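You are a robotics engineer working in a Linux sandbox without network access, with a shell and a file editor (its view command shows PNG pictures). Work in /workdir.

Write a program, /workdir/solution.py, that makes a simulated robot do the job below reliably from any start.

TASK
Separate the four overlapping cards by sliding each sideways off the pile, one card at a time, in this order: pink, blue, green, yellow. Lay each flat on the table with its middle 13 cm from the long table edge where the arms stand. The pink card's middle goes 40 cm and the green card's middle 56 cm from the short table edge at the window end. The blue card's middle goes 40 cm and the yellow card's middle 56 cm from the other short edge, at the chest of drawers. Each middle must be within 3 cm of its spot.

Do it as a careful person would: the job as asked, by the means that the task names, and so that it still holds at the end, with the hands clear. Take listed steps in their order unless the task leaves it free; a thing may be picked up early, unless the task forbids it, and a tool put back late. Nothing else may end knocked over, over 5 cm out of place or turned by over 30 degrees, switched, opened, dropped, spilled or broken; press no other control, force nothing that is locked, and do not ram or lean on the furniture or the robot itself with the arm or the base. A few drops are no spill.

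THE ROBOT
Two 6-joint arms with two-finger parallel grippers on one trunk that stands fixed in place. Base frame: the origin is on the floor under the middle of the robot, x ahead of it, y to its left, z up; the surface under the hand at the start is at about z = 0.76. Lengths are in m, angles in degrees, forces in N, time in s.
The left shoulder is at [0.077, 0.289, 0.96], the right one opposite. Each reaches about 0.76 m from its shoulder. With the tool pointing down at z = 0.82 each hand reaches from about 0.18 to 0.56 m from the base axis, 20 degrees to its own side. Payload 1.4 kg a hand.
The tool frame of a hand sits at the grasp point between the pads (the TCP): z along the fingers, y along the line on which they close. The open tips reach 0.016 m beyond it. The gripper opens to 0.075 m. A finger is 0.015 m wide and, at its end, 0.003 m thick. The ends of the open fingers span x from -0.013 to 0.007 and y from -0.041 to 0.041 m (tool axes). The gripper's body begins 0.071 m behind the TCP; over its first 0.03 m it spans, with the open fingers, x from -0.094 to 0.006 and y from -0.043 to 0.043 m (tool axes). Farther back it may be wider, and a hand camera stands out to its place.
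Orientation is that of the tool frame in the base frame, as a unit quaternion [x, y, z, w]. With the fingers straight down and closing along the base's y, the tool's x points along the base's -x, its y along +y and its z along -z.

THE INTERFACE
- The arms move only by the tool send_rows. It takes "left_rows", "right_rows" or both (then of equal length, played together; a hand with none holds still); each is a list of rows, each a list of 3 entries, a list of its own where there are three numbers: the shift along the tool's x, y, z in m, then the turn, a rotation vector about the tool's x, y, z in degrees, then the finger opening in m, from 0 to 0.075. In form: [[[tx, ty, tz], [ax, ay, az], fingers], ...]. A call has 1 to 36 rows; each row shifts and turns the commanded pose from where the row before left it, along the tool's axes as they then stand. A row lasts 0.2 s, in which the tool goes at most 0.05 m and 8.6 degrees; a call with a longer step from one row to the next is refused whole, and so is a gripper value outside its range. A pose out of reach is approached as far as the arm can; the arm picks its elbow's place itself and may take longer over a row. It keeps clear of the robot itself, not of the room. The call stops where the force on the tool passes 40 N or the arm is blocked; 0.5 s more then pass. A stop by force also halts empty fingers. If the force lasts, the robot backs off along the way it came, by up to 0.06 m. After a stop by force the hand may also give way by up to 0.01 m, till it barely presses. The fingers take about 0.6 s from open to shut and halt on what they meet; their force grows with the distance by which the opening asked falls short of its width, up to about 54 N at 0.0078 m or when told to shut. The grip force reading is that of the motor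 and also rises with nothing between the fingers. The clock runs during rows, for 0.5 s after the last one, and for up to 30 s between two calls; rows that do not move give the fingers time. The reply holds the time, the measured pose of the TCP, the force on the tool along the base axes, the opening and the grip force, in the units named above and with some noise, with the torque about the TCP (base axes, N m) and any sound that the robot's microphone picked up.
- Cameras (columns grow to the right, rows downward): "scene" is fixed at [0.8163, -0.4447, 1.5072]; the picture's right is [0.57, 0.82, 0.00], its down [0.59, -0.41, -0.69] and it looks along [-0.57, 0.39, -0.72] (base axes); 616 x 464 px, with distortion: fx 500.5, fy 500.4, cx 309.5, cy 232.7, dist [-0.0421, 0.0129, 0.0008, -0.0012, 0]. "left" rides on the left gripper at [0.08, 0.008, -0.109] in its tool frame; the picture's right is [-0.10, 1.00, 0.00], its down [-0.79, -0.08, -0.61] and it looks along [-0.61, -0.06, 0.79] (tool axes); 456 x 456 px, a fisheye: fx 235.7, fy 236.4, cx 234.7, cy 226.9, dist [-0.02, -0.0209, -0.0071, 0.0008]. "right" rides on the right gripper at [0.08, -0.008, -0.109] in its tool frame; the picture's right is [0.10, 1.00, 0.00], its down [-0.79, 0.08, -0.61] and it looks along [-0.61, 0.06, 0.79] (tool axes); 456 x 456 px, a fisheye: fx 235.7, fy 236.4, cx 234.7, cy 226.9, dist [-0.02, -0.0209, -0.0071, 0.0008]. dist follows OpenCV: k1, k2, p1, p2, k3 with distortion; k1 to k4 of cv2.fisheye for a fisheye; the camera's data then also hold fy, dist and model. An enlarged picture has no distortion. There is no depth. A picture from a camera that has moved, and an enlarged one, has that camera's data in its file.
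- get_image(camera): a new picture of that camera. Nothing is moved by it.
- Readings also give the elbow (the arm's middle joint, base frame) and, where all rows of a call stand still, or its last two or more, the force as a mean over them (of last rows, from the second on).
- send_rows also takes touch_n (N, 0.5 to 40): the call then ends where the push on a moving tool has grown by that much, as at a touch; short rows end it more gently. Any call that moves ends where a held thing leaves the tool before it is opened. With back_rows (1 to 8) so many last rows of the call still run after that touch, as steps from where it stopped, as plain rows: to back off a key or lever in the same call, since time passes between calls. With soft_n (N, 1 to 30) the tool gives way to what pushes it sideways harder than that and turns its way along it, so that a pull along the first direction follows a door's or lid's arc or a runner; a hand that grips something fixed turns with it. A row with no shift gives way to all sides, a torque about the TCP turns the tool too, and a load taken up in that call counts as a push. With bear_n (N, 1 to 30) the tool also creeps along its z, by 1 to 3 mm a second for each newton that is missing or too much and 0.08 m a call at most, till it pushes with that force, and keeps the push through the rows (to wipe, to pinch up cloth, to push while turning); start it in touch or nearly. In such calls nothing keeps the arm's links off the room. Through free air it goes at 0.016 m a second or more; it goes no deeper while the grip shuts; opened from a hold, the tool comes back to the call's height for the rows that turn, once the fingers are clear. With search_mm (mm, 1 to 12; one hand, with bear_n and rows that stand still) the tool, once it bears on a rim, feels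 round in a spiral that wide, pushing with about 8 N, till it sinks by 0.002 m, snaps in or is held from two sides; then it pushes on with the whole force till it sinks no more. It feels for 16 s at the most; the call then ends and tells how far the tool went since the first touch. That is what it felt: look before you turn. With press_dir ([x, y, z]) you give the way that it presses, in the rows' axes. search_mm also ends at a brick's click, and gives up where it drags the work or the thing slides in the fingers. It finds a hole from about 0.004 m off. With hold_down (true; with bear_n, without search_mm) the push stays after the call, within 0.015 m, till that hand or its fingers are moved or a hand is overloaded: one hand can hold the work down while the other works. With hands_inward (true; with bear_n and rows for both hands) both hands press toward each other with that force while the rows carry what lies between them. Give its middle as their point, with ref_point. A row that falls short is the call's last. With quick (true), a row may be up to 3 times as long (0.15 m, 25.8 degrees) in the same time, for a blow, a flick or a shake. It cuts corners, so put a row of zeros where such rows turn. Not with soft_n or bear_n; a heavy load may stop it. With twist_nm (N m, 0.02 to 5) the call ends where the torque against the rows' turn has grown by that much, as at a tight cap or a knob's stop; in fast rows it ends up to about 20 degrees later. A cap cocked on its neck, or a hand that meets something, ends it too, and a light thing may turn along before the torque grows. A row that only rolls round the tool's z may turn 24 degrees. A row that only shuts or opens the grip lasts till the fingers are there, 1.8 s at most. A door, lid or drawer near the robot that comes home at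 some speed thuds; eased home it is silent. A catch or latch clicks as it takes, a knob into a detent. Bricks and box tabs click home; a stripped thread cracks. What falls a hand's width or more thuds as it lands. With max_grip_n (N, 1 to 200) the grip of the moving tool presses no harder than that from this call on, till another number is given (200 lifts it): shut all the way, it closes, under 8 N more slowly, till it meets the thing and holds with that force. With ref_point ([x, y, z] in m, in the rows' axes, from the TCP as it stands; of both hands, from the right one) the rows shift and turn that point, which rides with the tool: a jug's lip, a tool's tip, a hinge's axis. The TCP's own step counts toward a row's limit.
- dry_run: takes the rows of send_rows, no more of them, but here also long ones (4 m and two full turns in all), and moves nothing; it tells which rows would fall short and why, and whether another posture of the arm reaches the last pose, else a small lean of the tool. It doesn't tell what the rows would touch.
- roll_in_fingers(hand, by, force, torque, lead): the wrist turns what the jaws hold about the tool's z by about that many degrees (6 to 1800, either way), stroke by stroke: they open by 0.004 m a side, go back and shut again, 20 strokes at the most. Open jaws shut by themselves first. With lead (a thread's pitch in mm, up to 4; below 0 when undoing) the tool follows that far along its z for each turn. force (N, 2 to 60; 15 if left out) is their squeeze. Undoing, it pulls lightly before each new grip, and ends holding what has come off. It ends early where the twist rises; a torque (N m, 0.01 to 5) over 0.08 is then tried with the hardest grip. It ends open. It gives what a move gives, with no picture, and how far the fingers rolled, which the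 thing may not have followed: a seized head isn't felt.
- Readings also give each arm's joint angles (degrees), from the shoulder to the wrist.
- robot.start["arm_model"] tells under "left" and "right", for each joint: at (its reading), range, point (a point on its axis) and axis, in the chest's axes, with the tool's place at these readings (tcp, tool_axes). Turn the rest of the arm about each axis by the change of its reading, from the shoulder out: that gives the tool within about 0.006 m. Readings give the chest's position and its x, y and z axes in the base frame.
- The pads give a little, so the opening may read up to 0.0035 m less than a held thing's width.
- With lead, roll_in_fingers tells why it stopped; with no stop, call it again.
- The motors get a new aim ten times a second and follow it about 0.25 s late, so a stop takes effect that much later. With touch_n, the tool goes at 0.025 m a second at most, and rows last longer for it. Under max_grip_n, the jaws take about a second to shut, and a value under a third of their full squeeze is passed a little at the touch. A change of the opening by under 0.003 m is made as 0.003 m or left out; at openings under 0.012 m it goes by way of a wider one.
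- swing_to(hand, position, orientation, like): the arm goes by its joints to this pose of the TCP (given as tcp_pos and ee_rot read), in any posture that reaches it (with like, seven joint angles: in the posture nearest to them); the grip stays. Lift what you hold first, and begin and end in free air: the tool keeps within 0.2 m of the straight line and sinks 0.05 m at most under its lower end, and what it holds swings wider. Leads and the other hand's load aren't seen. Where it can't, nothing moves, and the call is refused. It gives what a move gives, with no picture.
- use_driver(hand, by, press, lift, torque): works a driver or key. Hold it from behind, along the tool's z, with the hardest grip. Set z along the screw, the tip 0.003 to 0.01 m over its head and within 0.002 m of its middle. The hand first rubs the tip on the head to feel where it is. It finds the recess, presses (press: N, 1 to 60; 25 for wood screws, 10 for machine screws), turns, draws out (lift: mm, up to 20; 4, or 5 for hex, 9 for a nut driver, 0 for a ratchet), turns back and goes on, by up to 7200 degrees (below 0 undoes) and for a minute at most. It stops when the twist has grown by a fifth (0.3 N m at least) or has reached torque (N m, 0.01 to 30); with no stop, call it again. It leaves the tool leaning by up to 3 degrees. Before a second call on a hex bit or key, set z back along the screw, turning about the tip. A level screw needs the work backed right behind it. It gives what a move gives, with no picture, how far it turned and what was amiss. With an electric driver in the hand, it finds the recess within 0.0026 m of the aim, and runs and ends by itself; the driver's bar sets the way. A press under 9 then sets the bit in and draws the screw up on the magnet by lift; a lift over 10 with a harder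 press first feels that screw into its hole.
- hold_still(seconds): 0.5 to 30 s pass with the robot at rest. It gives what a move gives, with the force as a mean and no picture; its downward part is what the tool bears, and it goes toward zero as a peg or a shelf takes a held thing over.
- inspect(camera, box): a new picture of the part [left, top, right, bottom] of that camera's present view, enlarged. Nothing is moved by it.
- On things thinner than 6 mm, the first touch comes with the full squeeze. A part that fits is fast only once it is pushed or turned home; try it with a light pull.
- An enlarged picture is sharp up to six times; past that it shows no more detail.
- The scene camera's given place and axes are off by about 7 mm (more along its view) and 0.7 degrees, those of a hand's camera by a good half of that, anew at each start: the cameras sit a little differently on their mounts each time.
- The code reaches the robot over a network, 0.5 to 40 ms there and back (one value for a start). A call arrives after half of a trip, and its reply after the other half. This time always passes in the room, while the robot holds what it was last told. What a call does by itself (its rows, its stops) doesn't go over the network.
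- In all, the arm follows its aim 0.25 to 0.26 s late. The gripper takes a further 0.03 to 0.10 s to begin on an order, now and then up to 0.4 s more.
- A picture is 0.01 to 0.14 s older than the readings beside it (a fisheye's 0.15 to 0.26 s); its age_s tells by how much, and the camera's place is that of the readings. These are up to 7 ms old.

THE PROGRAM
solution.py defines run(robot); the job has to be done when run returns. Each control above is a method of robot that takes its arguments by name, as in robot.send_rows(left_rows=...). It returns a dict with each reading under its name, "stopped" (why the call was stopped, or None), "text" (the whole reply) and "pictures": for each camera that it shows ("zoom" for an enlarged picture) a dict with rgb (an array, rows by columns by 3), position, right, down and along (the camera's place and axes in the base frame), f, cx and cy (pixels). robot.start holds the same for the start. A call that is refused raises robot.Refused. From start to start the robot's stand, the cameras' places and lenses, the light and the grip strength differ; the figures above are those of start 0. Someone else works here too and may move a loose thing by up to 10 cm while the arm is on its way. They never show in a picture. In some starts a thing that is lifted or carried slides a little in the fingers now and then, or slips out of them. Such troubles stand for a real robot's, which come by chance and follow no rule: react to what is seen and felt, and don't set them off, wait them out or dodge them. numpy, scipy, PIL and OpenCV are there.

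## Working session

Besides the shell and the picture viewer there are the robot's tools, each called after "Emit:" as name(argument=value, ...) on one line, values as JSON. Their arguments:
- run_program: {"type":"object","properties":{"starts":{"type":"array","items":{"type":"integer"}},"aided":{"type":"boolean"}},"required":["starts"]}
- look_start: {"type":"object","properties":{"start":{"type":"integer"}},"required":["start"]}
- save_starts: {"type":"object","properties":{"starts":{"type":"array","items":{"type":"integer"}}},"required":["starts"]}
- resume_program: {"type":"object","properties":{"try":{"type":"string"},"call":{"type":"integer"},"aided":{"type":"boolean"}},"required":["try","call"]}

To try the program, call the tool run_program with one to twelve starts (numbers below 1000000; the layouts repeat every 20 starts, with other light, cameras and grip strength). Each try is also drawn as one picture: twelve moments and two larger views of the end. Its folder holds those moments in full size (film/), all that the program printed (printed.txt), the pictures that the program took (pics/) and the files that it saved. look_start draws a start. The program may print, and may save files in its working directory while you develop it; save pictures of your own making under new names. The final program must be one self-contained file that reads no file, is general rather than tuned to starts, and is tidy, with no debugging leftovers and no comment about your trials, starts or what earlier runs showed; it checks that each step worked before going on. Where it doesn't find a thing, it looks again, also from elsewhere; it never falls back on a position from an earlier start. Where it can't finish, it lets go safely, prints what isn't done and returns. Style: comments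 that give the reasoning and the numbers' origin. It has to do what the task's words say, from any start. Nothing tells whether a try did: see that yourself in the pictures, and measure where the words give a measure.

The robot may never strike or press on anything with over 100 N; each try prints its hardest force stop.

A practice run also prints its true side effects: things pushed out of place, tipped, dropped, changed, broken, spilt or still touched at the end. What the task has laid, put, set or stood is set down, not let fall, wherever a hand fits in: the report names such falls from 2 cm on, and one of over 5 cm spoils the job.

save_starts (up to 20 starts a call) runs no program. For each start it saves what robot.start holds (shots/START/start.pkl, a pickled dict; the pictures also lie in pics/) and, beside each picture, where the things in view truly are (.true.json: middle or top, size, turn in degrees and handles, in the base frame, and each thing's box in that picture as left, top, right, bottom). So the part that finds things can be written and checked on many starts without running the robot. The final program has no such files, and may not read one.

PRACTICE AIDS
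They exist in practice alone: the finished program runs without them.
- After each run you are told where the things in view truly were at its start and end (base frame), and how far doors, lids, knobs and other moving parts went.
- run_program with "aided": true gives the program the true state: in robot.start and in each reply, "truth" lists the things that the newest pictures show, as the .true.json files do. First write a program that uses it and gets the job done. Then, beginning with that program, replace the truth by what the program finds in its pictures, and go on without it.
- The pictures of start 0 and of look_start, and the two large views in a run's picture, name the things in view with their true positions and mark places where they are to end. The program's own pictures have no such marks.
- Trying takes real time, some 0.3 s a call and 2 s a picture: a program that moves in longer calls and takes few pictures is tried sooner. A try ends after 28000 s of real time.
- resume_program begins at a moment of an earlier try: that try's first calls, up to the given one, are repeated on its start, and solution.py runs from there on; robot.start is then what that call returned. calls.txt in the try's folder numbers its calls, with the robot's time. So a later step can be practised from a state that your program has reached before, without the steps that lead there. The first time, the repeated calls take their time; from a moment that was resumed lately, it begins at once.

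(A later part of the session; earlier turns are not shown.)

View /workdir/v/a.png

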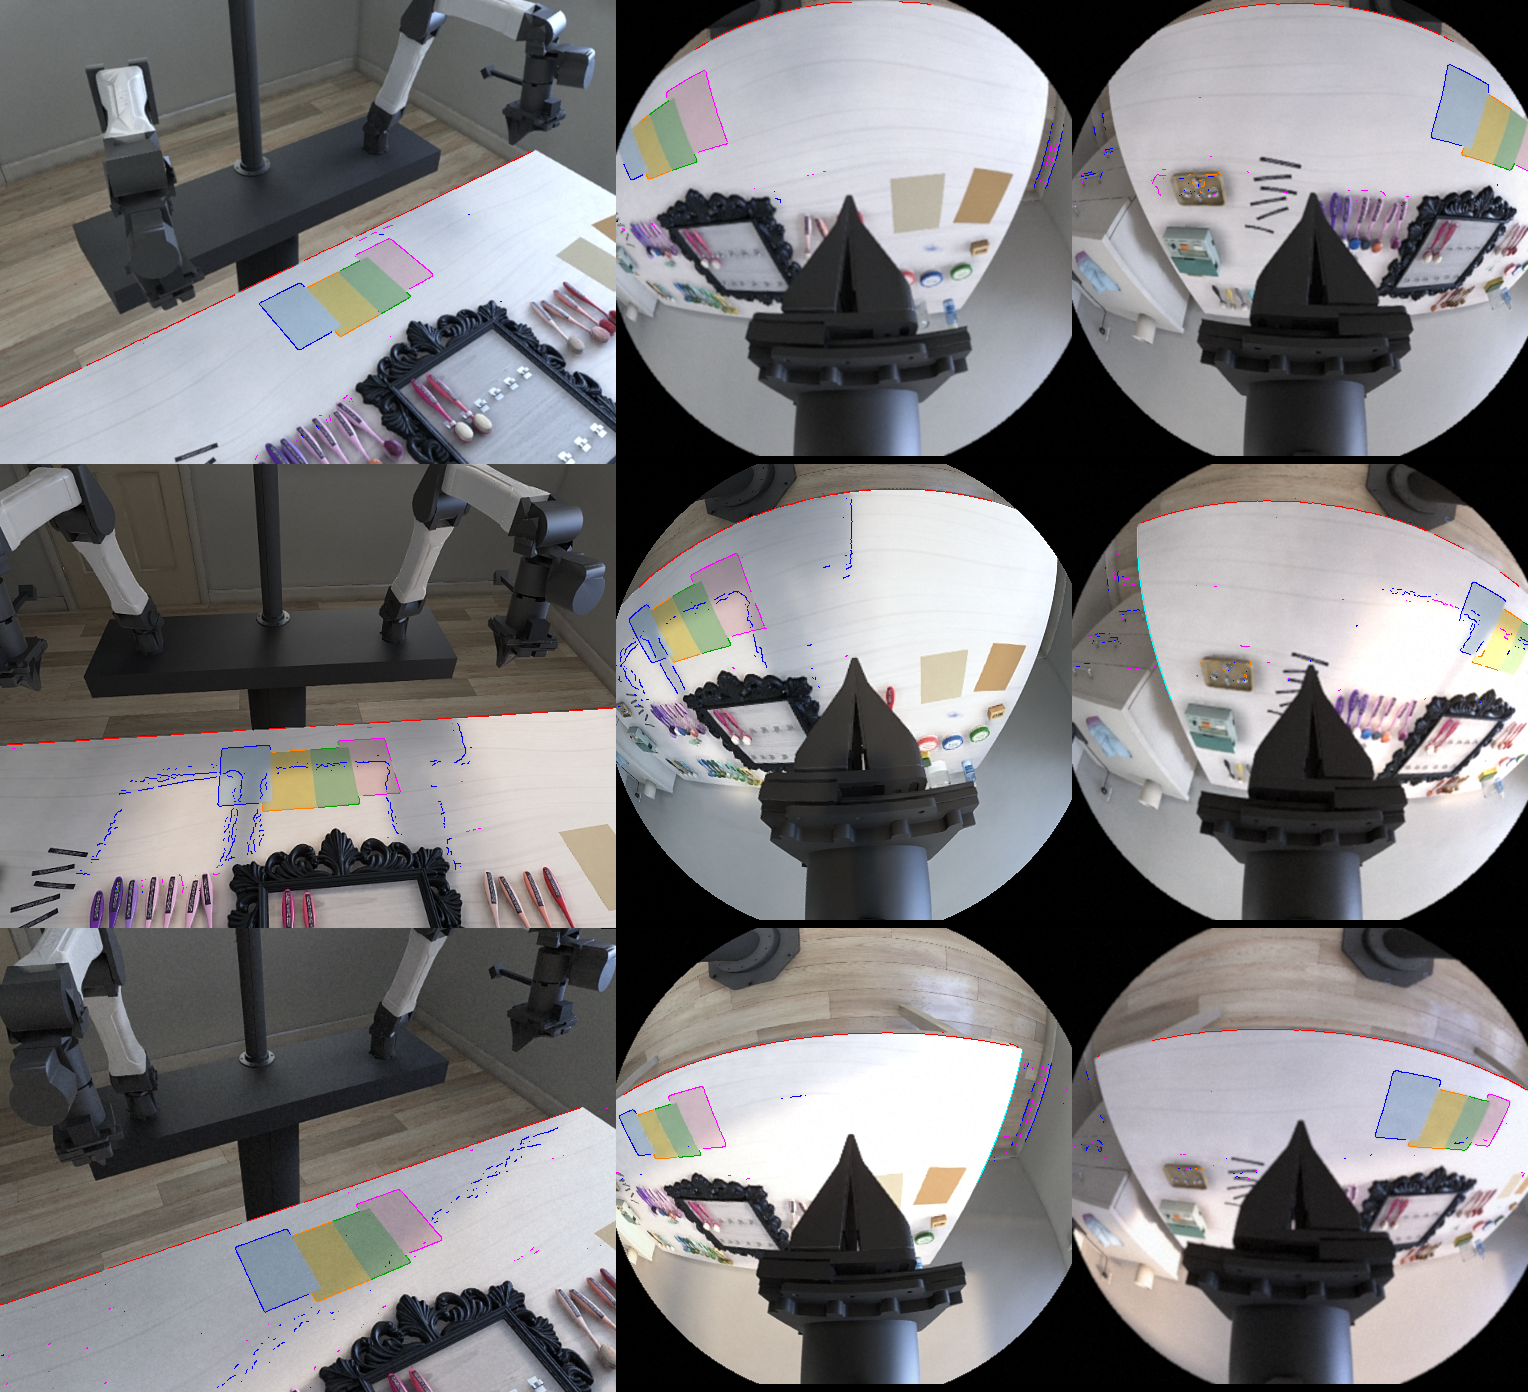

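```bash
cd /workdir && ls && ls parts runs && cat parts/p1_head.py parts/p2_vision.py
```

```text
ev.py
ident.py
mont.py
parts
pics
runs
sheet.py
shots
solution.py
start0
summ.py
v
vis0.py
parts:
aided.py
arms0.py
exp_lib.py
p1_head.py
p2_vision.py

runs:
002_start1
003_start0
004_start7
005_start7
006_start4
007_start1
007_start2
007_start6
007_start7
008_start7
008_start8
"""Separate four overlapping cards by sliding them, one at a time, to measured spots on the table.

A card is dragged under the shut fingertips of the hand on its side, in a few strokes. While it still
overlaps a neighbour, the other hand holds that neighbour down. Before and after every stroke the table's
edges and the cards are measured in the pictures, so slips and moved cards are put right.
Lengths are in m, forces in N, places in the base frame. A card's pose is (x, y, angle of its long side).
"""
import cv2
import numpy as np
from scipy.ndimage import map_coordinates
from scipy.optimize import least_squares
from scipy.spatial.transform import Rotation as Rot

# ---------------------------------------------------------------- the job

# In the task's order: the card, its end of the table and its distance from that end. The window is at the
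# robot's left (+y), the chest of drawers at its right; each card is moved by the hand at its own end.
SPOTS = {"pink": ("left", 0.40), "blue": ("right", 0.40), "green": ("left", 0.56), "yellow": ("right", 0.56)}
FROM_LONG_EDGE = 0.13
TOLERANCE = 0.03

SIGN = {"left": 1.0, "right": -1.0}
OTHER = {"left": "right", "right": "left"}
TABLE_Z = 0.76  # as given; the fingertips feel the exact height
HALF_CARD = np.array([0.148, 0.105]) / 2  # the cards are A6
UP = np.array([0.0, 0.0, 1.0])


class Failure(Exception):
    """The job can't be carried on."""


def axes_of(angle):
    """The columns are the x and y axes of something that is turned by this angle on the table."""
    return np.array([[np.cos(angle), -np.sin(angle)], [np.sin(angle), np.cos(angle)]])


def depth_in(card, points):
    """How far the points lie inside the card's outline (below 0: outside)."""
    return (HALF_CARD - np.abs((points - card[:2]) @ axes_of(card[2]))).min(axis=-1)


# ---------------------------------------------------------------- seeing

# Light, shade and colour cast multiply both sides of an edge alike, so the step in log colour across it
# tells what meets there. These are the steps from the white table to each card, as measured in the
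# pictures: (red - green, blue - green, brightness).
CARD_STEPS = {"pink": (0.10, 0.02, -0.11), "blue": (-0.09, 0.06, -0.11),
              "green": (-0.165, -0.21, -0.31), "yellow": (0.065, -0.39, -0.24)}
TO_TINTS = np.array([[1, -1, 0], [0, -1, 1], [1 / 3, 1 / 3, 1 / 3]]).T

# How far a camera may be from its given place (3 x m) and axes (3 x rad), from the interface's figures.
SCENE_SLACK = np.r_[[0.008] * 3, [np.radians(0.7)] * 3]
HAND_SLACK = np.r_[[0.008] * 3, [np.radians(3.0)] * 3]


def edge_points(rgb):
    """Sub-pixel edge points, their directions from dark to bright, and the tints of the dark and the bright side."""
    image = cv2.GaussianBlur(np.log(rgb.astype(np.float32) + 10), (0, 0), 1.1)
    dy, dx = np.gradient(image, axis=(0, 1))
    xx, yy, xy = (dx * dx).sum(2), (dy * dy).sum(2), (dx * dy).sum(2)
    slope = np.sqrt(xx + yy)
    angle = 0.5 * np.arctan2(cv2.GaussianBlur(2 * xy, (0, 0), 2), cv2.GaussianBlur(xx - yy, (0, 0), 2))
    rows, columns = np.nonzero(slope > 0.018)  # a third of the faintest card's slope
    pixels = np.c_[columns, rows].astype(float)
    across = np.c_[np.cos(angle[rows, columns]), np.sin(angle[rows, columns])]

    def sample(plane, offset):
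        return map_coordinates(plane, (pixels + offset * across).T[::-1], order=1, mode="nearest")

    before, here, after = (sample(slope, offset) for offset in (-1, 0, 1))
    ridge = (here > before) & (here >= after)
    peak = 0.5 * (before - after)[ridge] / (before + after - 2 * here)[ridge]
    pixels, across = pixels[ridge] + peak[:, None] * across[ridge], across[ridge]
    # 3.5 px is outside the blur of an edge. Tints are relative to the table, the largest bright thing in view.
    tints = image @ TO_TINTS
    tints -= np.median(tints[tints[..., 2] >= np.percentile(tints[..., 2], 75)], axis=0)
    one, two = (np.stack([sample(tints[..., i], offset) for i in range(3)], 1) for offset in (-3.5, 3.5))
    flip = one[:, 2:] > two[:, 2:]
    return pixels, np.where(flip, -across, across), np.where(flip, two, one), np.where(flip, one, two)


def name_edges(dark, bright):
    """For each edge point, the card that meets the bare table there, else ""."""
    step = dark - bright
    names, costs = [""], [np.full(len(step), 9.0)]  # no card fits within 3 sigma
    for name, own in CARD_STEPS.items():
        # Where two cards meet, the edge may belong to either: such points are recognised, and left out.
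        for beside in [(0, 0, 0)] + [other for other in CARD_STEPS.values() if other != own]:
            wanted = np.subtract(own, beside)
            spread = np.array([0.015, 0.02, 0.04]) + 0.06 * np.linalg.norm(wanted)
            # A camera's contrast and saturation scale the step; sun and shade tint the table a little.
            gain = ((step / spread) @ (wanted / spread) / np.sum((wanted / spread) ** 2)).clip(0.75, 1.5)
            cost = (((step - gain[:, None] * wanted) / spread) ** 2).sum(1)
            cost += np.minimum((((bright[:, :2] - beside[:2]) / 0.05) ** 2).sum(1), 3)
            names.append("" if any(beside) else name)
            costs.append(np.where(bright[:, 2] > -0.8, cost, np.inf))  # darker than the table in shade
    return np.array(names)[np.argmin(costs, axis=0)]


def rays_of(picture, pixels):
    """The directions in which these pixels look, by the camera's given axes."""
    lens = np.array([[picture["f"], 0, picture["cx"]], [0, picture["fy"], picture["cy"]], [0, 0, 1]])
    undistort = cv2.fisheye.undistortPoints if picture["model"] == "fisheye" else cv2.undistortPoints
    flat = undistort(pixels.reshape(-1, 1, 2), lens, np.array(picture["dist"], float)).reshape(-1, 2)
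    return np.c_[flat, np.ones(len(flat))] @ np.array([picture["right"], picture["down"], picture["along"]])


def longest_line(points, normals, usable, facing):
    """The straight edge with the most usable points whose bright side faces that angle, give or take 12 degrees.

    Returns its points (a mask), its normal and its offset along that."""
    best = (0, np.array([1.0, 0.0]), np.inf)
    for angle in facing + np.radians(np.arange(-12, 12.1, 0.5)):
        normal = axes_of(angle)[:, 0]
        offsets = np.sort(points[usable & (normals @ normal > 0.97)] @ normal)
        counts = np.searchsorted(offsets, offsets + 0.008) - np.arange(len(offsets))
        if len(offsets) and counts.max() > best[0]:
            best = (counts.max(), normal, np.median(offsets[counts.argmax():][:counts.max()]))
    _, normal, offset = best
    return usable & (normals @ normal > 0.97) & (np.abs(points @ normal - offset) < 0.005), normal, offset


class View:
    """The edge points of one picture, named after what they outline, and a correction of its camera's pose."""

    def __init__(self, camera, picture, correction):
        self.slack = SCENE_SLACK if camera == "scene" else HAND_SLACK
        self.position = np.array(picture["position"])
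        self.correction = correction
        pixels, across, dark, bright = edge_points(picture["rgb"])
        along = across @ [[0, 1], [-1, 0]]
        self.rays = np.stack([rays_of(picture, pixels + offset) for offset in (0, along, across)])
        self.names = name_edges(dark, bright).astype(object)
        points, normals, _ = self.on_table(correction)
        # Only what lies before the robot and not far beyond its reach; the fisheye's rim is at 63 degrees.
        sight = self.rays[0] / np.linalg.norm(self.rays[0], axis=1, keepdims=True)
        usable = (sight @ picture["along"] > np.cos(np.radians(61))) & (sight[:, 2] < -0.3)
        usable &= (points[:, 0] > 0.12) & (points[:, 0] < 0.8)
        self.names[~usable] = ""
        # Beyond the table's rim it is clearly darker, and within it white.
        rim = (np.linalg.norm(dark - bright, axis=1) > 0.15) & (bright[:, 2] > -0.6) & (bright[:, 1] > -0.09)
        self.name_table_edges(camera, points, normals, usable & rim)
        self.keep(self.names != "")

    def keep(self, mask):
        self.rays, self.names = self.rays[:, mask], self.names[mask]

    def on_table(self, correction):
        """The edge points on the table's plane, their normals (dark to bright) and the length of a pixel there."""
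        eye = self.position + correction[:3]
        rays = self.rays @ Rot.from_rotvec(correction[3:]).as_matrix().T
        points, along, across = eye[:2] + rays[..., :2] * (TABLE_Z - eye[2]) / np.minimum(rays[..., 2:], -1e-3)
        normals = (along - points) @ [[0, 1], [-1, 0]]
        normals /= np.linalg.norm(normals, axis=1, keepdims=True) + 1e-12
        pixel = ((across - points) * normals).sum(1)
        return points, normals * np.sign(pixel)[:, None], np.abs(pixel)

    def name_table_edges(self, camera, points, normals, rim):
        """Names the points of the long edge "long", and those of a hand's own short edge after that hand."""
        long_edge, normal, offset = longest_line(points, normals, rim, 0.0)
        if long_edge.sum() < 80:
            return
        inward = points @ normal - offset
        self.names[(inward < 0.01) | (inward > 0.36)] = ""  # cards that count lie on the near part of the top
        self.names[long_edge] = "long"
        if camera == "scene":
            return
        # Shadows and furniture have straight edges too: the short edge is the one at which the long edge ends.
        rim = rim & (inward > 0.005) & (inward < 0.45)
        for _ in range(5):
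            short_edge, normal, offset = longest_line(points, normals, rim, -SIGN[camera] * np.pi / 2)
            before_it = points[long_edge] @ normal - offset
            ends_there = (before_it < -0.02).sum() < 6 <= (np.abs(before_it) < 0.06).sum()
            if ends_there and (inward[short_edge] < 0.2).sum() >= 20:
                self.names[short_edge] = camera
                return
            rim = rim & ~short_edge


def off_outline(card, points, normals):
    """How far each edge point lies outside the card's side that faces its way, and whether any side does."""
    local, facing = (points - card[:2]) @ axes_of(card[2]), normals @ axes_of(card[2])
    side = np.where(np.abs(facing) >= np.abs(facing[:, ::-1]), np.sign(facing), 0)
    return (local * side).sum(1) - np.abs(side) @ HALF_CARD, (facing * side).sum(1) > 0.94


def find_card(points, normals, lengths, margin):
    """The pose of the card that explains most of these points of its outline, or None if too little of it shows."""
    if len(points) < 30:
        return None
    best, best_score = None, 0
    for seed in np.linspace(0, len(points) - 1, 60).astype(int):
        # The seed lies on a short or a long side, anywhere along it; its like-facing neighbours give the angle.
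        alike = (normals @ normals[seed] > 0.94) & (np.linalg.norm(points - points[seed], axis=1) < 0.05)
        angle = np.arctan2(*normals[alike].sum(0)[::-1])
        for axis in (0, 1):
            axes = axes_of(angle - axis * np.pi / 2)
            middles = np.zeros((50, 2))
            middles[:, axis] = -HALF_CARD[axis]
            middles[:, 1 - axis] = np.linspace(-1, 1, 50) * HALF_CARD[1 - axis]
            local = (points - points[seed]) @ axes - middles[:, None]
            depth = (HALF_CARD - np.abs(local)).min(2)
            on_side = (np.abs(np.abs(local) - HALF_CARD) < margin) & (normals @ axes * np.sign(local) > 0.94)
            on_side &= (depth > -margin)[..., None]
            # The bare table can't show inside a card: this settles where a partly covered one lies.
            scores = on_side.any(2).sum(1) - (depth > 1.5 * margin).sum(1)
            i = scores.argmax()
            seen = lengths @ on_side[i]
            if scores[i] > best_score and seen.min() > 0.012 and seen.sum() > 0.12:
                best, best_score = np.r_[points[seed] + axes @ middles[i], angle - axis * np.pi / 2], scores[i]
    return best


def off_table_edge(table, name, points):
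    """How far the points lie from that edge. A table is (angle, offset of the long, the left and the right edge)."""
    axis, offset = {"long": (0, table[1]), "left": (1, table[2]), "right": (1, table[3])}[name]
    return points @ axes_of(table[0])[:, axis] - offset


def adjust(views, table, table_slack, cards, gate):
    """Fits the cameras, the table and the cards together to all edge points within the gate of an outline.

    The cameras' given poses alone would be centimetres off on the table. Tied together by what they all see,
    by the table's right angles and by the cards' size, they measure to a few millimetres."""
    groups = []
    for view in views:
        points, normals, _ = view.on_table(view.correction)
        group = {name: view.names == name for name in ("long", *SIGN)}
        for name, card in cards.items():
            off, faces = off_outline(card, points, normals)
            group[name] = (view.names == name) & faces & (np.abs(off) < gate) & (depth_in(card, points) > -gate)
        groups.append({name: mask for name, mask in group.items() if mask.any()})

    def unpack(values):
        poses, corrections = np.split(values[4:], [3 * len(cards)])
        return values[:4], dict(zip(cards, poses.reshape(-1, 3))), corrections.reshape(-1, 6)

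    def misfit(values):
        new_table, new_cards, corrections = unpack(values)
        parts = [(new_table - table) / table_slack]
        for view, group, correction in zip(views, groups, corrections):
            parts.append(correction / view.slack)
            points, normals, pixel = view.on_table(correction)
            for name, mask in group.items():
                off = (off_outline(new_cards[name], points[mask], normals[mask])[0] if name in cards
                       else off_table_edge(new_table, name, points[mask])) / pixel[mask]
                parts.append(off / (1 + off ** 2) ** 0.25)  # in pixels; strays count by their root only
        return np.concatenate(parts)

    first = np.concatenate([table, *cards.values(), *(view.correction for view in views)])
    table, cards, corrections = unpack(least_squares(misfit, first, x_scale=0.01, ftol=1e-4, max_nfev=30).x)
    for view, correction in zip(views, corrections):
        view.correction = correction
    return table, cards


def measure(views, table, table_slack):
    """The table and the cards in these views. Finding and fitting take turns, as the views come to agree."""
    first_table = table
    for margin, gate in ((0.008, 0.06), (0.005, 0.012), (0.004, 0.005)):
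        seen = [np.concatenate(part) for part in zip(*(view.on_table(view.correction) for view in views))]
        names = np.concatenate([view.names for view in views])
        cards = {name: find_card(*(part[names == name] for part in seen), margin) for name in SPOTS}
        cards = {name: card for name, card in cards.items() if card is not None}
        table, cards = adjust(views, first_table, table_slack, cards, gate)
    return table, cards
```

```bash
cd /workdir && cat parts/arms0.py parts/aided.py ev.py sheet.py
```

```text
import pickle
import numpy as np
from scipy.spatial.transform import Rotation as Rot
np.set_printoptions(precision=3, suppress=True, linewidth=200)
SIGN = {"left": 1.0, "right": -1.0}
TABLE_Z = 0.76
UP = np.array([0.0, 0.0, 1.0])
DOWN = Rot.from_quat([0, 1, 0, 0])
TIP = np.array([0.0, 0.0, 0.016])
JOINTS = [0, 1, 3, 4, 5, 6]
STIFFNESS = np.array([80.0, 80.0, 80.0, 20.0, 10.0, 10.0])
FRICTION = np.array([0.5, 1.3, 1.3, 0.1, 0.1, 0.05])
MU = 0.55

class Arm:
    def __init__(self, robot, side):
        self.robot, self.side, self.reply = robot, side, robot.start
        self.model = robot.start["arm_model"][side]
        self.chest = np.array(robot.start["chest position"])
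        self.aim = self.measured()
        self.log = []

    def measured(self):
        rot = Rot.from_quat(self.reply[self.side + "_ee_rot"])
        return np.array(self.reply[self.side + "_tcp_pos"]) + rot.apply(TIP), rot

    def forward(self, angles):
        m = self.model
        rot = Rot.from_matrix(np.transpose(m["tool_axes"]))
        points = np.vstack([np.array(m["point"])[JOINTS], m["tcp"] + rot.apply(TIP)]) + self.chest
        axes = np.array(m["axis"])[JOINTS]
        for i, change in enumerate(angles - np.radians(m["at"])[JOINTS]):
            spin = Rot.from_rotvec(axes[i] * change)
            points[i:] = spin.apply(points[i:] - points[i]) + points[i]
            axes[i:] = spin.apply(axes[i:])
            rot = spin * rot
        return points[-1], rot, np.hstack([np.cross(axes, points[-1] - points[:-1]), axes]).T

    def solve(self, tip, rot):
        angles = np.radians(self.model["at"])[JOINTS]
        for _ in range(30):
            at, turned, jacobian = self.forward(angles)
            error = np.r_[tip - at, (rot * turned.inv()).as_rotvec()]
            if np.linalg.norm(error) < 1e-3:
                break
            angles = angles + np.linalg.solve(jacobian.T @ jacobian + 1e-3 * np.eye(6), jacobian.T @ error).clip(-0.3, 0.3)
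        return angles, jacobian

    def loaded(self, tip, rot, push, heading):
        _, jacobian = self.solve(tip, rot)
        rates = np.linalg.solve(jacobian, np.r_[heading, 0, 0, 0])
        lead = jacobian @ ((jacobian[:3].T @ push + FRICTION * np.tanh(rates / 0.3)) / STIFFNESS)
        return tip + lead[:3], Rot.from_rotvec(lead[3:]) * rot

    def line_to(self, tip, rot, speed):
        tip0, rot0 = self.aim
        spin = (rot * rot0.inv()).as_rotvec()
        count = int(np.ceil(max(1, np.linalg.norm(tip - tip0) / (0.2 * speed), np.degrees(np.linalg.norm(spin)) / 5)))
        return [(tip0 + s * (tip - tip0), Rot.from_rotvec(s * spin) * rot0) for s in np.arange(1, count + 1) / count]

    def follow(self, poses, tag=None):
        rows = []
        for tip, rot in poses + poses[-1:] * 2:
            tip0, rot0 = self.aim
            shift = rot0.inv().apply(tip - rot.apply(TIP) - tip0 + rot0.apply(TIP))
            rows.append([shift.tolist(), (rot0.inv() * rot).as_rotvec(degrees=True).tolist(), 0.0])
            self.aim = tip, rot
        for first in range(0, len(rows), 36):
            self.reply = self.robot.send_rows(**{self.side + "_rows": rows[first:first + 36]})
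            if self.reply["stopped"] or "short by" in self.reply["text"]:
                print("!!", self.reply["stopped"], [l for l in self.reply["text"].split("\n") if "short by" in l])
        self.log.append((tag, self.aim[0], self.aim[1].as_quat(), {a: b for a, b in self.reply.items() if a not in ("pictures", "text", "truth")}))

    def move(self, tip, rot, speed, tag=None):
        self.follow(self.line_to(np.array(tip, float), rot, speed), tag)
import pickle
import numpy as np
from scipy.spatial.transform import Rotation as Rot
np.set_printoptions(precision=3, suppress=True, linewidth=200)

ORDER = ("pink", "blue", "green", "yellow")
SPOTS = {"pink": ("left", 0.40), "blue": ("right", 0.40), "green": ("left", 0.56), "yellow": ("right", 0.56)}
SIGN = {"left": 1.0, "right": -1.0}
OTHER = {"left": "right", "right": "left"}
TABLE_Z = 0.76
HALF = np.array([0.074, 0.0525])
DOWN = Rot.from_quat([0, 1, 0, 0])
TIP = np.array([0.0, 0.0, 0.016])

def turn(a):
    return np.array([[np.cos(a), -np.sin(a)], [np.sin(a), np.cos(a)]])

def depth_in(card, pts):
    return (HALF - np.abs((pts - card[:2]) @ turn(card[2]))).min(axis=-1)

def points_on(card):
    u, v = np.meshgrid(np.linspace(-1, 1, 51), np.linspace(-1, 1, 37))
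    return (np.stack([u.ravel(), v.ravel()], 1) * HALF) @ turn(card[2]).T + card[:2]

class Arms:
    def __init__(self, robot):
        self.robot = robot
        self.reply = robot.start
        self.aim = {s: self.measured(s) for s in SIGN}

    def measured(self, side):
        rot = Rot.from_quat(self.reply[side + "_ee_rot"])
        return np.array(self.reply[side + "_tcp_pos"]) + rot.apply(TIP), rot

    def move(self, targets, speed):
        count = 1
        for side, (tip, rot) in targets.items():
            tip0, rot0 = self.aim[side]
            count = max(count, np.linalg.norm(tip - tip0) / (0.2 * speed), np.degrees((rot0.inv() * rot).magnitude()) / 5)
        count = int(np.ceil(count))
        rows = {}
        for side, (tip, rot) in targets.items():
            tip0, rot0 = self.aim[side]
            shift = ((tip - rot.apply(TIP)) - (tip0 - rot0.apply(TIP))) / count
            spin = (rot0.inv() * rot).as_rotvec() / count
            rows[side] = [[(rot0 * Rot.from_rotvec(i * spin)).inv().apply(shift).tolist(), np.degrees(spin).tolist(), 0.0] for i in range(count)]
            rows[side] += [[[0, 0, 0], [0, 0, 0], 0.0]] * 2
            self.aim[side] = (np.array(tip, float), rot)
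        for first in range(0, count + 2, 36):
            self.reply = self.robot.send_rows(**{s + "_rows": r[first:first + 36] for s, r in rows.items()})
            if self.reply["stopped"] or "short by" in self.reply["text"]:
                print("!!", self.reply["text"])
                for side in targets:
                    self.aim[side] = self.measured(side)
                return False
        return True

    def shift(self, side, by, speed):
        tip, rot = self.aim[side]
        return self.move({side: (tip + by, rot)}, speed)

    def posture(self, side, places, sideways):
        base = np.array(self.robot.start["arm_model"][side]["point"][0][:2])
        far = max(places, key=lambda p: np.linalg.norm(p - base))
        outward = (far - base) / np.linalg.norm(far - base)
        for extra in range(0, 31, 2):
            lean = np.array([10.0, -SIGN[side] * sideways]) + extra * outward
            rot = Rot.from_rotvec([lean[1], -lean[0], 0], degrees=True) * DOWN
            wrist = rot.apply([-0.044, 0, -0.257])[:2]
            if max(np.linalg.norm(p + wrist - base) for p in places) < 0.48:
                break
        return rot

    def press(self, side, depth):
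        self.shift(side, [0, 0, TABLE_Z + 0.005 - depth - self.aim[side][0][2]], 0.025)
        for _ in range(4):
            missing = depth - (self.measured(side)[0][2] - self.aim[side][0][2])
            if abs(missing) < 0.002:
                return True
            self.shift(side, [0, 0, -missing], 0.025)
        return False

    def release(self, side):
        self.move({side: (self.measured(side)[0], self.aim[side][1])}, 0.05)
        self.shift(side, [0, 0, 0.06], 0.06)

def run(robot):
    arms = Arms(robot)
    log = []
    strip = [t for t in robot.start["truth"] if t["name"] == "front table strip"][0]["top"]
    edge, mid = strip[0] - 0.13, strip[1]
    goals = {n: np.array([edge + 0.13, mid + SIGN[s] * (0.78 - d)]) for n, (s, d) in SPOTS.items()}
    def truth(r):
        c = sorted([t for t in r["truth"] if t["name"] == "blank card" and t["centre"][0] < edge + 0.3], key=lambda t: t["centre"][1])
        if len(c) != 4: print("only", len(c), "cards"); return None
        return {n: np.array([*t["centre"][:2], np.radians(t["yaw"] + 90)]) for n, t in zip(("blue", "yellow", "green", "pink"), c)}
    LOOK = Rot.from_euler("y", -8, degrees=True) * DOWN
    def look(x, y, tag="look"):
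        arms.move({s: (np.array([x, y + SIGN[s] * 0.40, 1.0]), LOOK) for s in SIGN}, 0.2)
        pics = {}
        for cam in ("scene", "left", "right"):
            r = robot.get_image(camera=cam); pics[cam] = r["pictures"][cam]
        cards = truth(r)
        log.append(dict(tag=tag, pics=pics, cards=cards, edge=edge, mid=mid))
        return cards
    def fmt(c): return " ".join("%s %.3f %.3f %.0f |" % (n[0], *c[n][:2], np.degrees(c[n][2])) for n in ORDER)
    print("start", fmt(truth(robot.start)))
    look(0.38, 0.0, "first")
    for _ in range(20):
        cards = look(edge + 0.08, mid)
        print("look ", fmt(cards))
        todo = [n for n in ORDER if np.linalg.norm(cards[n][:2] - goals[n]) > 0.010]
        if not todo:
            break
        name = todo[0]; card = cards[name]; side = SPOTS[name][0]
        others = [cards[n] for n in ORDER if n != name]
        pts = points_on(card)
        touching = [o for o in others if depth_in(o, pts).max() > -0.003]
        way = goals[name] - card[:2]
        way *= min(1, (0.07 if touching else 0.2) / np.linalg.norm(way))
        room = np.min([depth_in(card, pts)] + [-depth_in(o, pts) for o in others], axis=0)
        at = pts[np.argmax(np.minimum(room, 0.04) - 0.2 * np.linalg.norm(pts - (card[:2] - 0.06 * way), axis=1))]
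        targets = {side: (np.append(at, TABLE_Z + 0.045), arms.posture(side, [at, at + way], 5))}
        if touching:
            hp = points_on(touching[0])
            hp = hp[depth_in(touching[0], hp) > 0.02]
            hold = hp[np.argmax(-depth_in(card, hp) - 0.2 * np.linalg.norm(hp - touching[0][:2], axis=1))]
            targets[OTHER[side]] = (np.append(hold, TABLE_Z + 0.045), arms.posture(OTHER[side], [hold], 18))
            print("   hold", hold, "apart", np.linalg.norm(hold - at).round(3))
        arms.move(targets, 0.15)
        pics = {}
        for cam in targets:
            r = robot.get_image(camera=cam); pics[cam] = r["pictures"][cam]
        r = robot.get_image(camera="scene"); pics["scene"] = r["pictures"]["scene"]
        now = truth(r) or cards
        log.append(dict(tag="hover", name=name, pics=pics, cards=now, edge=edge, mid=mid))
        if max(np.linalg.norm(now[n][:2] - cards[n][:2]) for n in ORDER) > 0.005:
            print("MOVED", fmt(now)); continue
        if touching:
            arms.press(OTHER[side], 0.014)
        arms.press(side, 0.022)
        c0 = truth(arms.reply) or cards
        t0 = arms.measured(side)[0]
        end = t0[:2] + way * 1.12
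        arms.shift(side, np.append(way * 1.12, 0), 0.04)
        for _ in range(2):
            rest = end - arms.measured(side)[0][:2]
            if np.linalg.norm(rest) < 0.003: break
            arms.shift(side, np.append(rest, 0), 0.03)
        t1 = arms.measured(side)[0]; c1 = truth(arms.reply) or cards
        print("   ", name, "way", way, "tip", t1 - t0, "z %.3f" % t0[2], "card", (c1[name] - c0[name])[:2], "lag", t1 - arms.aim[side][0], "F", arms.reply[side + "_contact_force"])
        arms.release(side)
        if touching:
            arms.release(OTHER[side])
    print("errors", {n: (1000 * (cards[n][:2] - goals[n])).round().tolist() for n in ORDER})
    pickle.dump(log, open("log.pkl", "wb"))
    print("\n" * 3 + " " * 2500)
import sys,pickle,json,glob,time
exec(open('parts/p1_head.py').read()+open('parts/p2_vision.py').read())
np.set_printoptions(precision=1,suppress=True,linewidth=200)
COL={'pink':(255,0,255),'blue':(0,0,255),'green':(0,160,0),'yellow':(255,128,0),'long':(255,0,0),'left':(0,255,255),'right':(0,255,255)}
def project(pic,r):
    c=r@np.linalg.inv(np.array([pic['right'],pic['down'],pic['along']])); K=np.array([[pic['f'],0,pic['cx']],[0,pic['fy'],pic['cy']],[0,0,1]])
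    f=cv2.fisheye.projectPoints if pic['model']=='fisheye' else cv2.projectPoints
    return f(c.reshape(-1,1,3),np.zeros(3),np.zeros(3),K,np.array(pic['dist'],float))[0].reshape(-1,2)
def draw(pics,views):
    out=[]
    for (c,pic),v in zip(pics.items(),views):
        im=pic['rgb'].copy()
        if len(v.names):
            for p,n in zip(project(pic,v.rays[0]).round().astype(int),v.names): cv2.circle(im,tuple(p.tolist()),0,COL[n])
        out.append(np.pad(im,((0,464-im.shape[0]),(0,0),(0,0))))
    o=np.hstack(out); return np.pad(o,((0,0),(0,1528-o.shape[1]),(0,0)))
def shot(s):
    d=pickle.load(open(f'shots/{s}/start.pkl','rb')); t=[t for t in json.load(open(f'shots/{s}/pics/000_scene.true.json'))['things'] if t['name']=='front table strip'][0]['top']
    cards={n:np.array([t[0]+a,t[1]+b,0]) for n,a,b in(('pink',-.005,.13),('blue',-.005,-.125),('green',.015,.045),('yellow',.015,-.04))}
    return dict(tag='shot',pics={c:d['pictures'][c] for c in('scene','left','right')},cards=cards,edge=t[0]-.13,mid=t[1])
def relerr(e,table,cards):
    o={}
    for n,(s,d) in SPOTS.items():
        if n in cards:
            c=e['cards'][n]; o[n]=1000*np.array([off_table_edge(table,'long',cards[n][:2])-(c[0]-e['edge']),off_table_edge(table,s,cards[n][:2])-(c[1]-e['mid']-SIGN[s]*.78)])
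    return o
I=lambda v:' '.join('%d'%round(x) for x in v)
if __name__=='__main__':
    ims=[]
    for f in sorted(glob.glob(sys.argv[1])):
        log=pickle.load(open(f,'rb')); looks=[e for e in log if e['tag']!='hover']
        for e in looks[:2]+looks[-1:]:
            t=time.process_time(); views=[View(c,p,np.zeros(6)) for c,p in e['pics'].items()]
            table,cards=measure(views,np.array([0,.3,.8,-.8]),1.0)
            print(f[5:-8],e['tag'],'%.1fs'%(time.process_time()-t),'len',round(1000*(table[2]-table[3])),'rel',[I(v) for v in relerr(e,table,cards).values()],'abs',I(1000*(cards['pink']-e['cards']['pink'])[:2]),'|'.join(I(v.correction[:3]*1000)+str(np.degrees(v.correction[3:])) for v in views))
            if e['tag']=='first': ims.append(draw(e['pics'],views))
    cv2.imwrite('v/a.png',np.vstack(ims[-3:])[...,::-1])
import sys,numpy as np,cv2
out,cols,w=sys.argv[1],int(sys.argv[2]),int(sys.argv[3]); ims=[]
for f in sys.argv[4:]:
    im=cv2.imread(f); im=cv2.resize(im,(w,int(im.shape[0]*w/im.shape[1])),interpolation=cv2.INTER_AREA); cv2.putText(im,f.replace('runs/','').replace('/pics',''),(3,14),0,0.45,(0,0,255),1); ims.append(im)
h=max(i.shape[0] for i in ims); ims=[np.pad(i,((0,h-i.shape[0]),(0,0),(0,0))) for i in ims]
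while len(ims)%cols: ims.append(ims[0]*0)
cv2.imwrite(out,np.vstack([np.hstack(ims[i:i+cols]) for i in range(0,len(ims),cols)]))
```

```bash
cd /workdir && python3 ev.py 'runs/007*/log.pkl'; python3 -c "
import pickle,numpy as np
d=pickle.load(open('shots/0/start.pkl','rb'))
for k,v in d.items():
    if k not in('pictures',): print(k, v if k!='text' else '...')
"
```

```text
007_start1 first 5.0s len 1481 rel ['0 79', '0 1', '0 79', '0 1'] abs -6 -2 3 -6 -3[0.6 0.2 0.1]|-5 3 5[-1.5  2.3 -1.5]|1 3 -1[ 0.7  1.8 -0.5]
007_start1 look 5.3s len 1559 rel ['0 3', '-1 2', '-1 3', '-1 3'] abs -7 0 1 -5 -1[ 0.7 -0.   0.3]|-2 4 4[-2.6  2.3 -1.2]|1 1 0[-0.   1.7 -0.2]
007_start1 look 7.0s len 1481 rel ['0 81', '0 -1', '0 82', '0 0'] abs -7 2 1 -6 1[ 0.8 -0.1  0.3]|-3 5 6[-2.6  2.2 -1.3]|2 1 -2[0.1 1.7 0. ]
007_start2 first 4.3s len 1600 rel ['0 -24', '0 16', '0 -24', '0 18'] abs 1 -4 1 4 -4[ 0.1 -0.1 -0.2]|1 -1 -5[-1.2 -1.2 -0.7]|-1 -3 1[ 1.7 -0.5 -2. ]
007_start2 look 4.9s len 1589 rel ['0 -23', '-1 4', '-1 -23', '-1 5'] abs -2 -1 -5 2 -1[ 0.4 -0.5 -0. ]|0 4 -7[-1.5 -0.9 -0.5]|5 -6 2[ 2.   0.1 -1.4]
007_start2 look 5.1s len 1600 rel ['0 -22', '-1 17', '-1 -23', '0 17'] abs -3 -2 -4 3 -2[ 0.3 -0.3 -0.1]|0 2 -4[-1.3 -0.8 -0.6]|4 -5 3[ 2.   0.1 -1.7]
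007_start6 first 6.8s len 1528 rel ['-1 26', '-22 16', '-1 26', '-1 17'] abs 0 -3 -3 5 0[ 0.5  0.7 -0.5]|0 1 -2[-0.3 -1.  -3.8]|2 -6 0[-1.   2.3  1.5]
007_start6 look 7.9s len 1489 rel ['0 13', '-23 0', '-1 12', '0 4'] abs -2 -14 -3 -1 2[ 0.5  0.6 -0.1]|-1 -9 -4[-0.5 -1.  -3.5]|4 10 -7[0.1 1.9 2.1]
007_start6 look 8.1s len 1535 rel ['1 25', '-23 23', '-1 26', '-1 23'] abs 0 -4 -3 5 2[ 0.6  0.6 -0.4]|1 1 -2[-0.3 -1.1 -3.9]|2 -6 3[-1.6  1.9  1.7]
007_start7 first 5.9s len 1530 rel ['0 1', '-1 -29', '-1 1', '-1 -28'] abs 3 -4 -9 4 -10[0.4 0.3 0.2]|6 -8 0[0.6 2.5 2. ]|3 4 0[ 3.4  2.5 -1.1]
007_start7 look 5.6s len 1529 rel ['-1 3', '-1 -29', '-1 3', '-1 -28'] abs 5 -3 -11 3 -4[ 0.4 -0.1  0.2]|6 -6 -2[1.  2.2 2. ]|5 3 2[ 3.8  3.2 -0.8]
007_start7 look 7.7s len 1533 rel ['0 1', '-1 -29', '-1 1', '0 -28'] abs 5 -1 -10 2 -7[0.6 0.2 0.1]|4 -6 0[1.2 2.5 2. ]|6 4 4[ 3.4  2.6 -0.9]
stopped None
text ...
time 0.0
left_tcp_pos [0.3185, 0.0994, 0.9475]
left_ee_rot [0.001, 1.0, -0.004, 0.002]
left_contact_force [0.9, -0.5, 0.1]
left_ft_torque [-0.01, 0.01, 0.01]
left_grip_width 0.075
left_grasp_force 0.1
left_joint angles [33.4, 19.8, 0.0, 88.6, 71.1, 89.7, 33.4]
left_elbow [0.1509, 0.2399, 1.2079]
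right_tcp_pos [0.3471, -0.1861, 0.9209]
right_ee_rot [0.001, 1.0, 0.003, -0.001]
right_contact_force [0.0, -0.7, 0.4]
right_ft_torque [0.0, 0.04, 0.0]
right_grip_width 0.075
right_grasp_force 0.1
right_joint angles [18.8, 18.3, 0.0, 96.9, 64.8, 89.6, 18.8]
right_elbow [0.157, -0.2671, 1.211]
chest position [0.0, 0.0001, 0.96]
chest axes [[1.0, -0.0002, 0.0], [0.0002, 1.0, 0.0], [0.0, 0.0, 1.0]]
arm_model {'left': {'at': [33.41, 19.79, 0.0, 88.62, 71.09, 89.69, 33.36], 'range': [[-148.0, 173.0], [-88.0, 118.0], [0.0, 0.0], [2.0, 175.0], [-88.0, 88.0], [2.0, 178.0], [-118.0, 118.0]], 'point': [[0.06, 0.3, -0.0409], [0.0767, 0.289, 0.0], [0.0767, 0.289, 0.0], [0.1513, 0.2398, 0.2484], [0.3611, 0.1013, 0.228], [0.3947, 0.0792, 0.1543], [0.3618, 0.1006, 0.1187]], 'axis': [[0.0, 0.0, -1.0], [0.5507, 0.8347, 0.0], [0.0, 0.0, 0.0], [0.5507, 0.8347, 0.0], [0.5507, 0.8347, 0.0], [0.8347, -0.5507, 0.0088], [-0.0043, 0.0094, 0.9999]], 'slides': [False, False, False, False, False, False, False], 'tcp': [0.3184, 0.0995, -0.0125], 'tool_axes': [[-1.0, 0.001, -0.0043], [0.001, 1.0, -0.0094], [0.0043, -0.0094, -0.9999]]}, 'right': {'at': [18.79, 18.28, 0.0, 96.87, 64.81, 89.56, 18.85], 'range': [[-148.0, 173.0], [-88.0, 118.0], [0.0, 0.0], [2.0, 175.0], [-88.0, 88.0], [2.0, 178.0], [-118.0, 118.0]], 'point': [[0.06, -0.3, -0.0409], [0.0789, -0.2935, 0.0], [0.0789, -0.2935, 0.0], [0.1573, -0.2669, 0.2507], [0.3914, -0.1872, 0.2009], [0.4289, -0.1745, 0.1269], [0.3914, -0.1869, 0.0916]], 'axis': [[0.0, 0.0, 1.0], [-0.3222, 0.9467, 0.0], [0.0, 0.0, 0.0], [-0.3222, 0.9467, 0.0], [-0.3222, 0.9467, 0.0], [-0.9467, -0.3222, -0.0007], [-0.0018, 0.0075, -1.0]], 'slides': [False, False, False, False, False, False, False], 'tcp': [0.3472, -0.1859, -0.0393], 'tool_axes': [[-1.0, 0.0009, 0.0018], [0.0009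, 1.0, 0.0074], [-0.0018, 0.0075, -1.0]]}}
```

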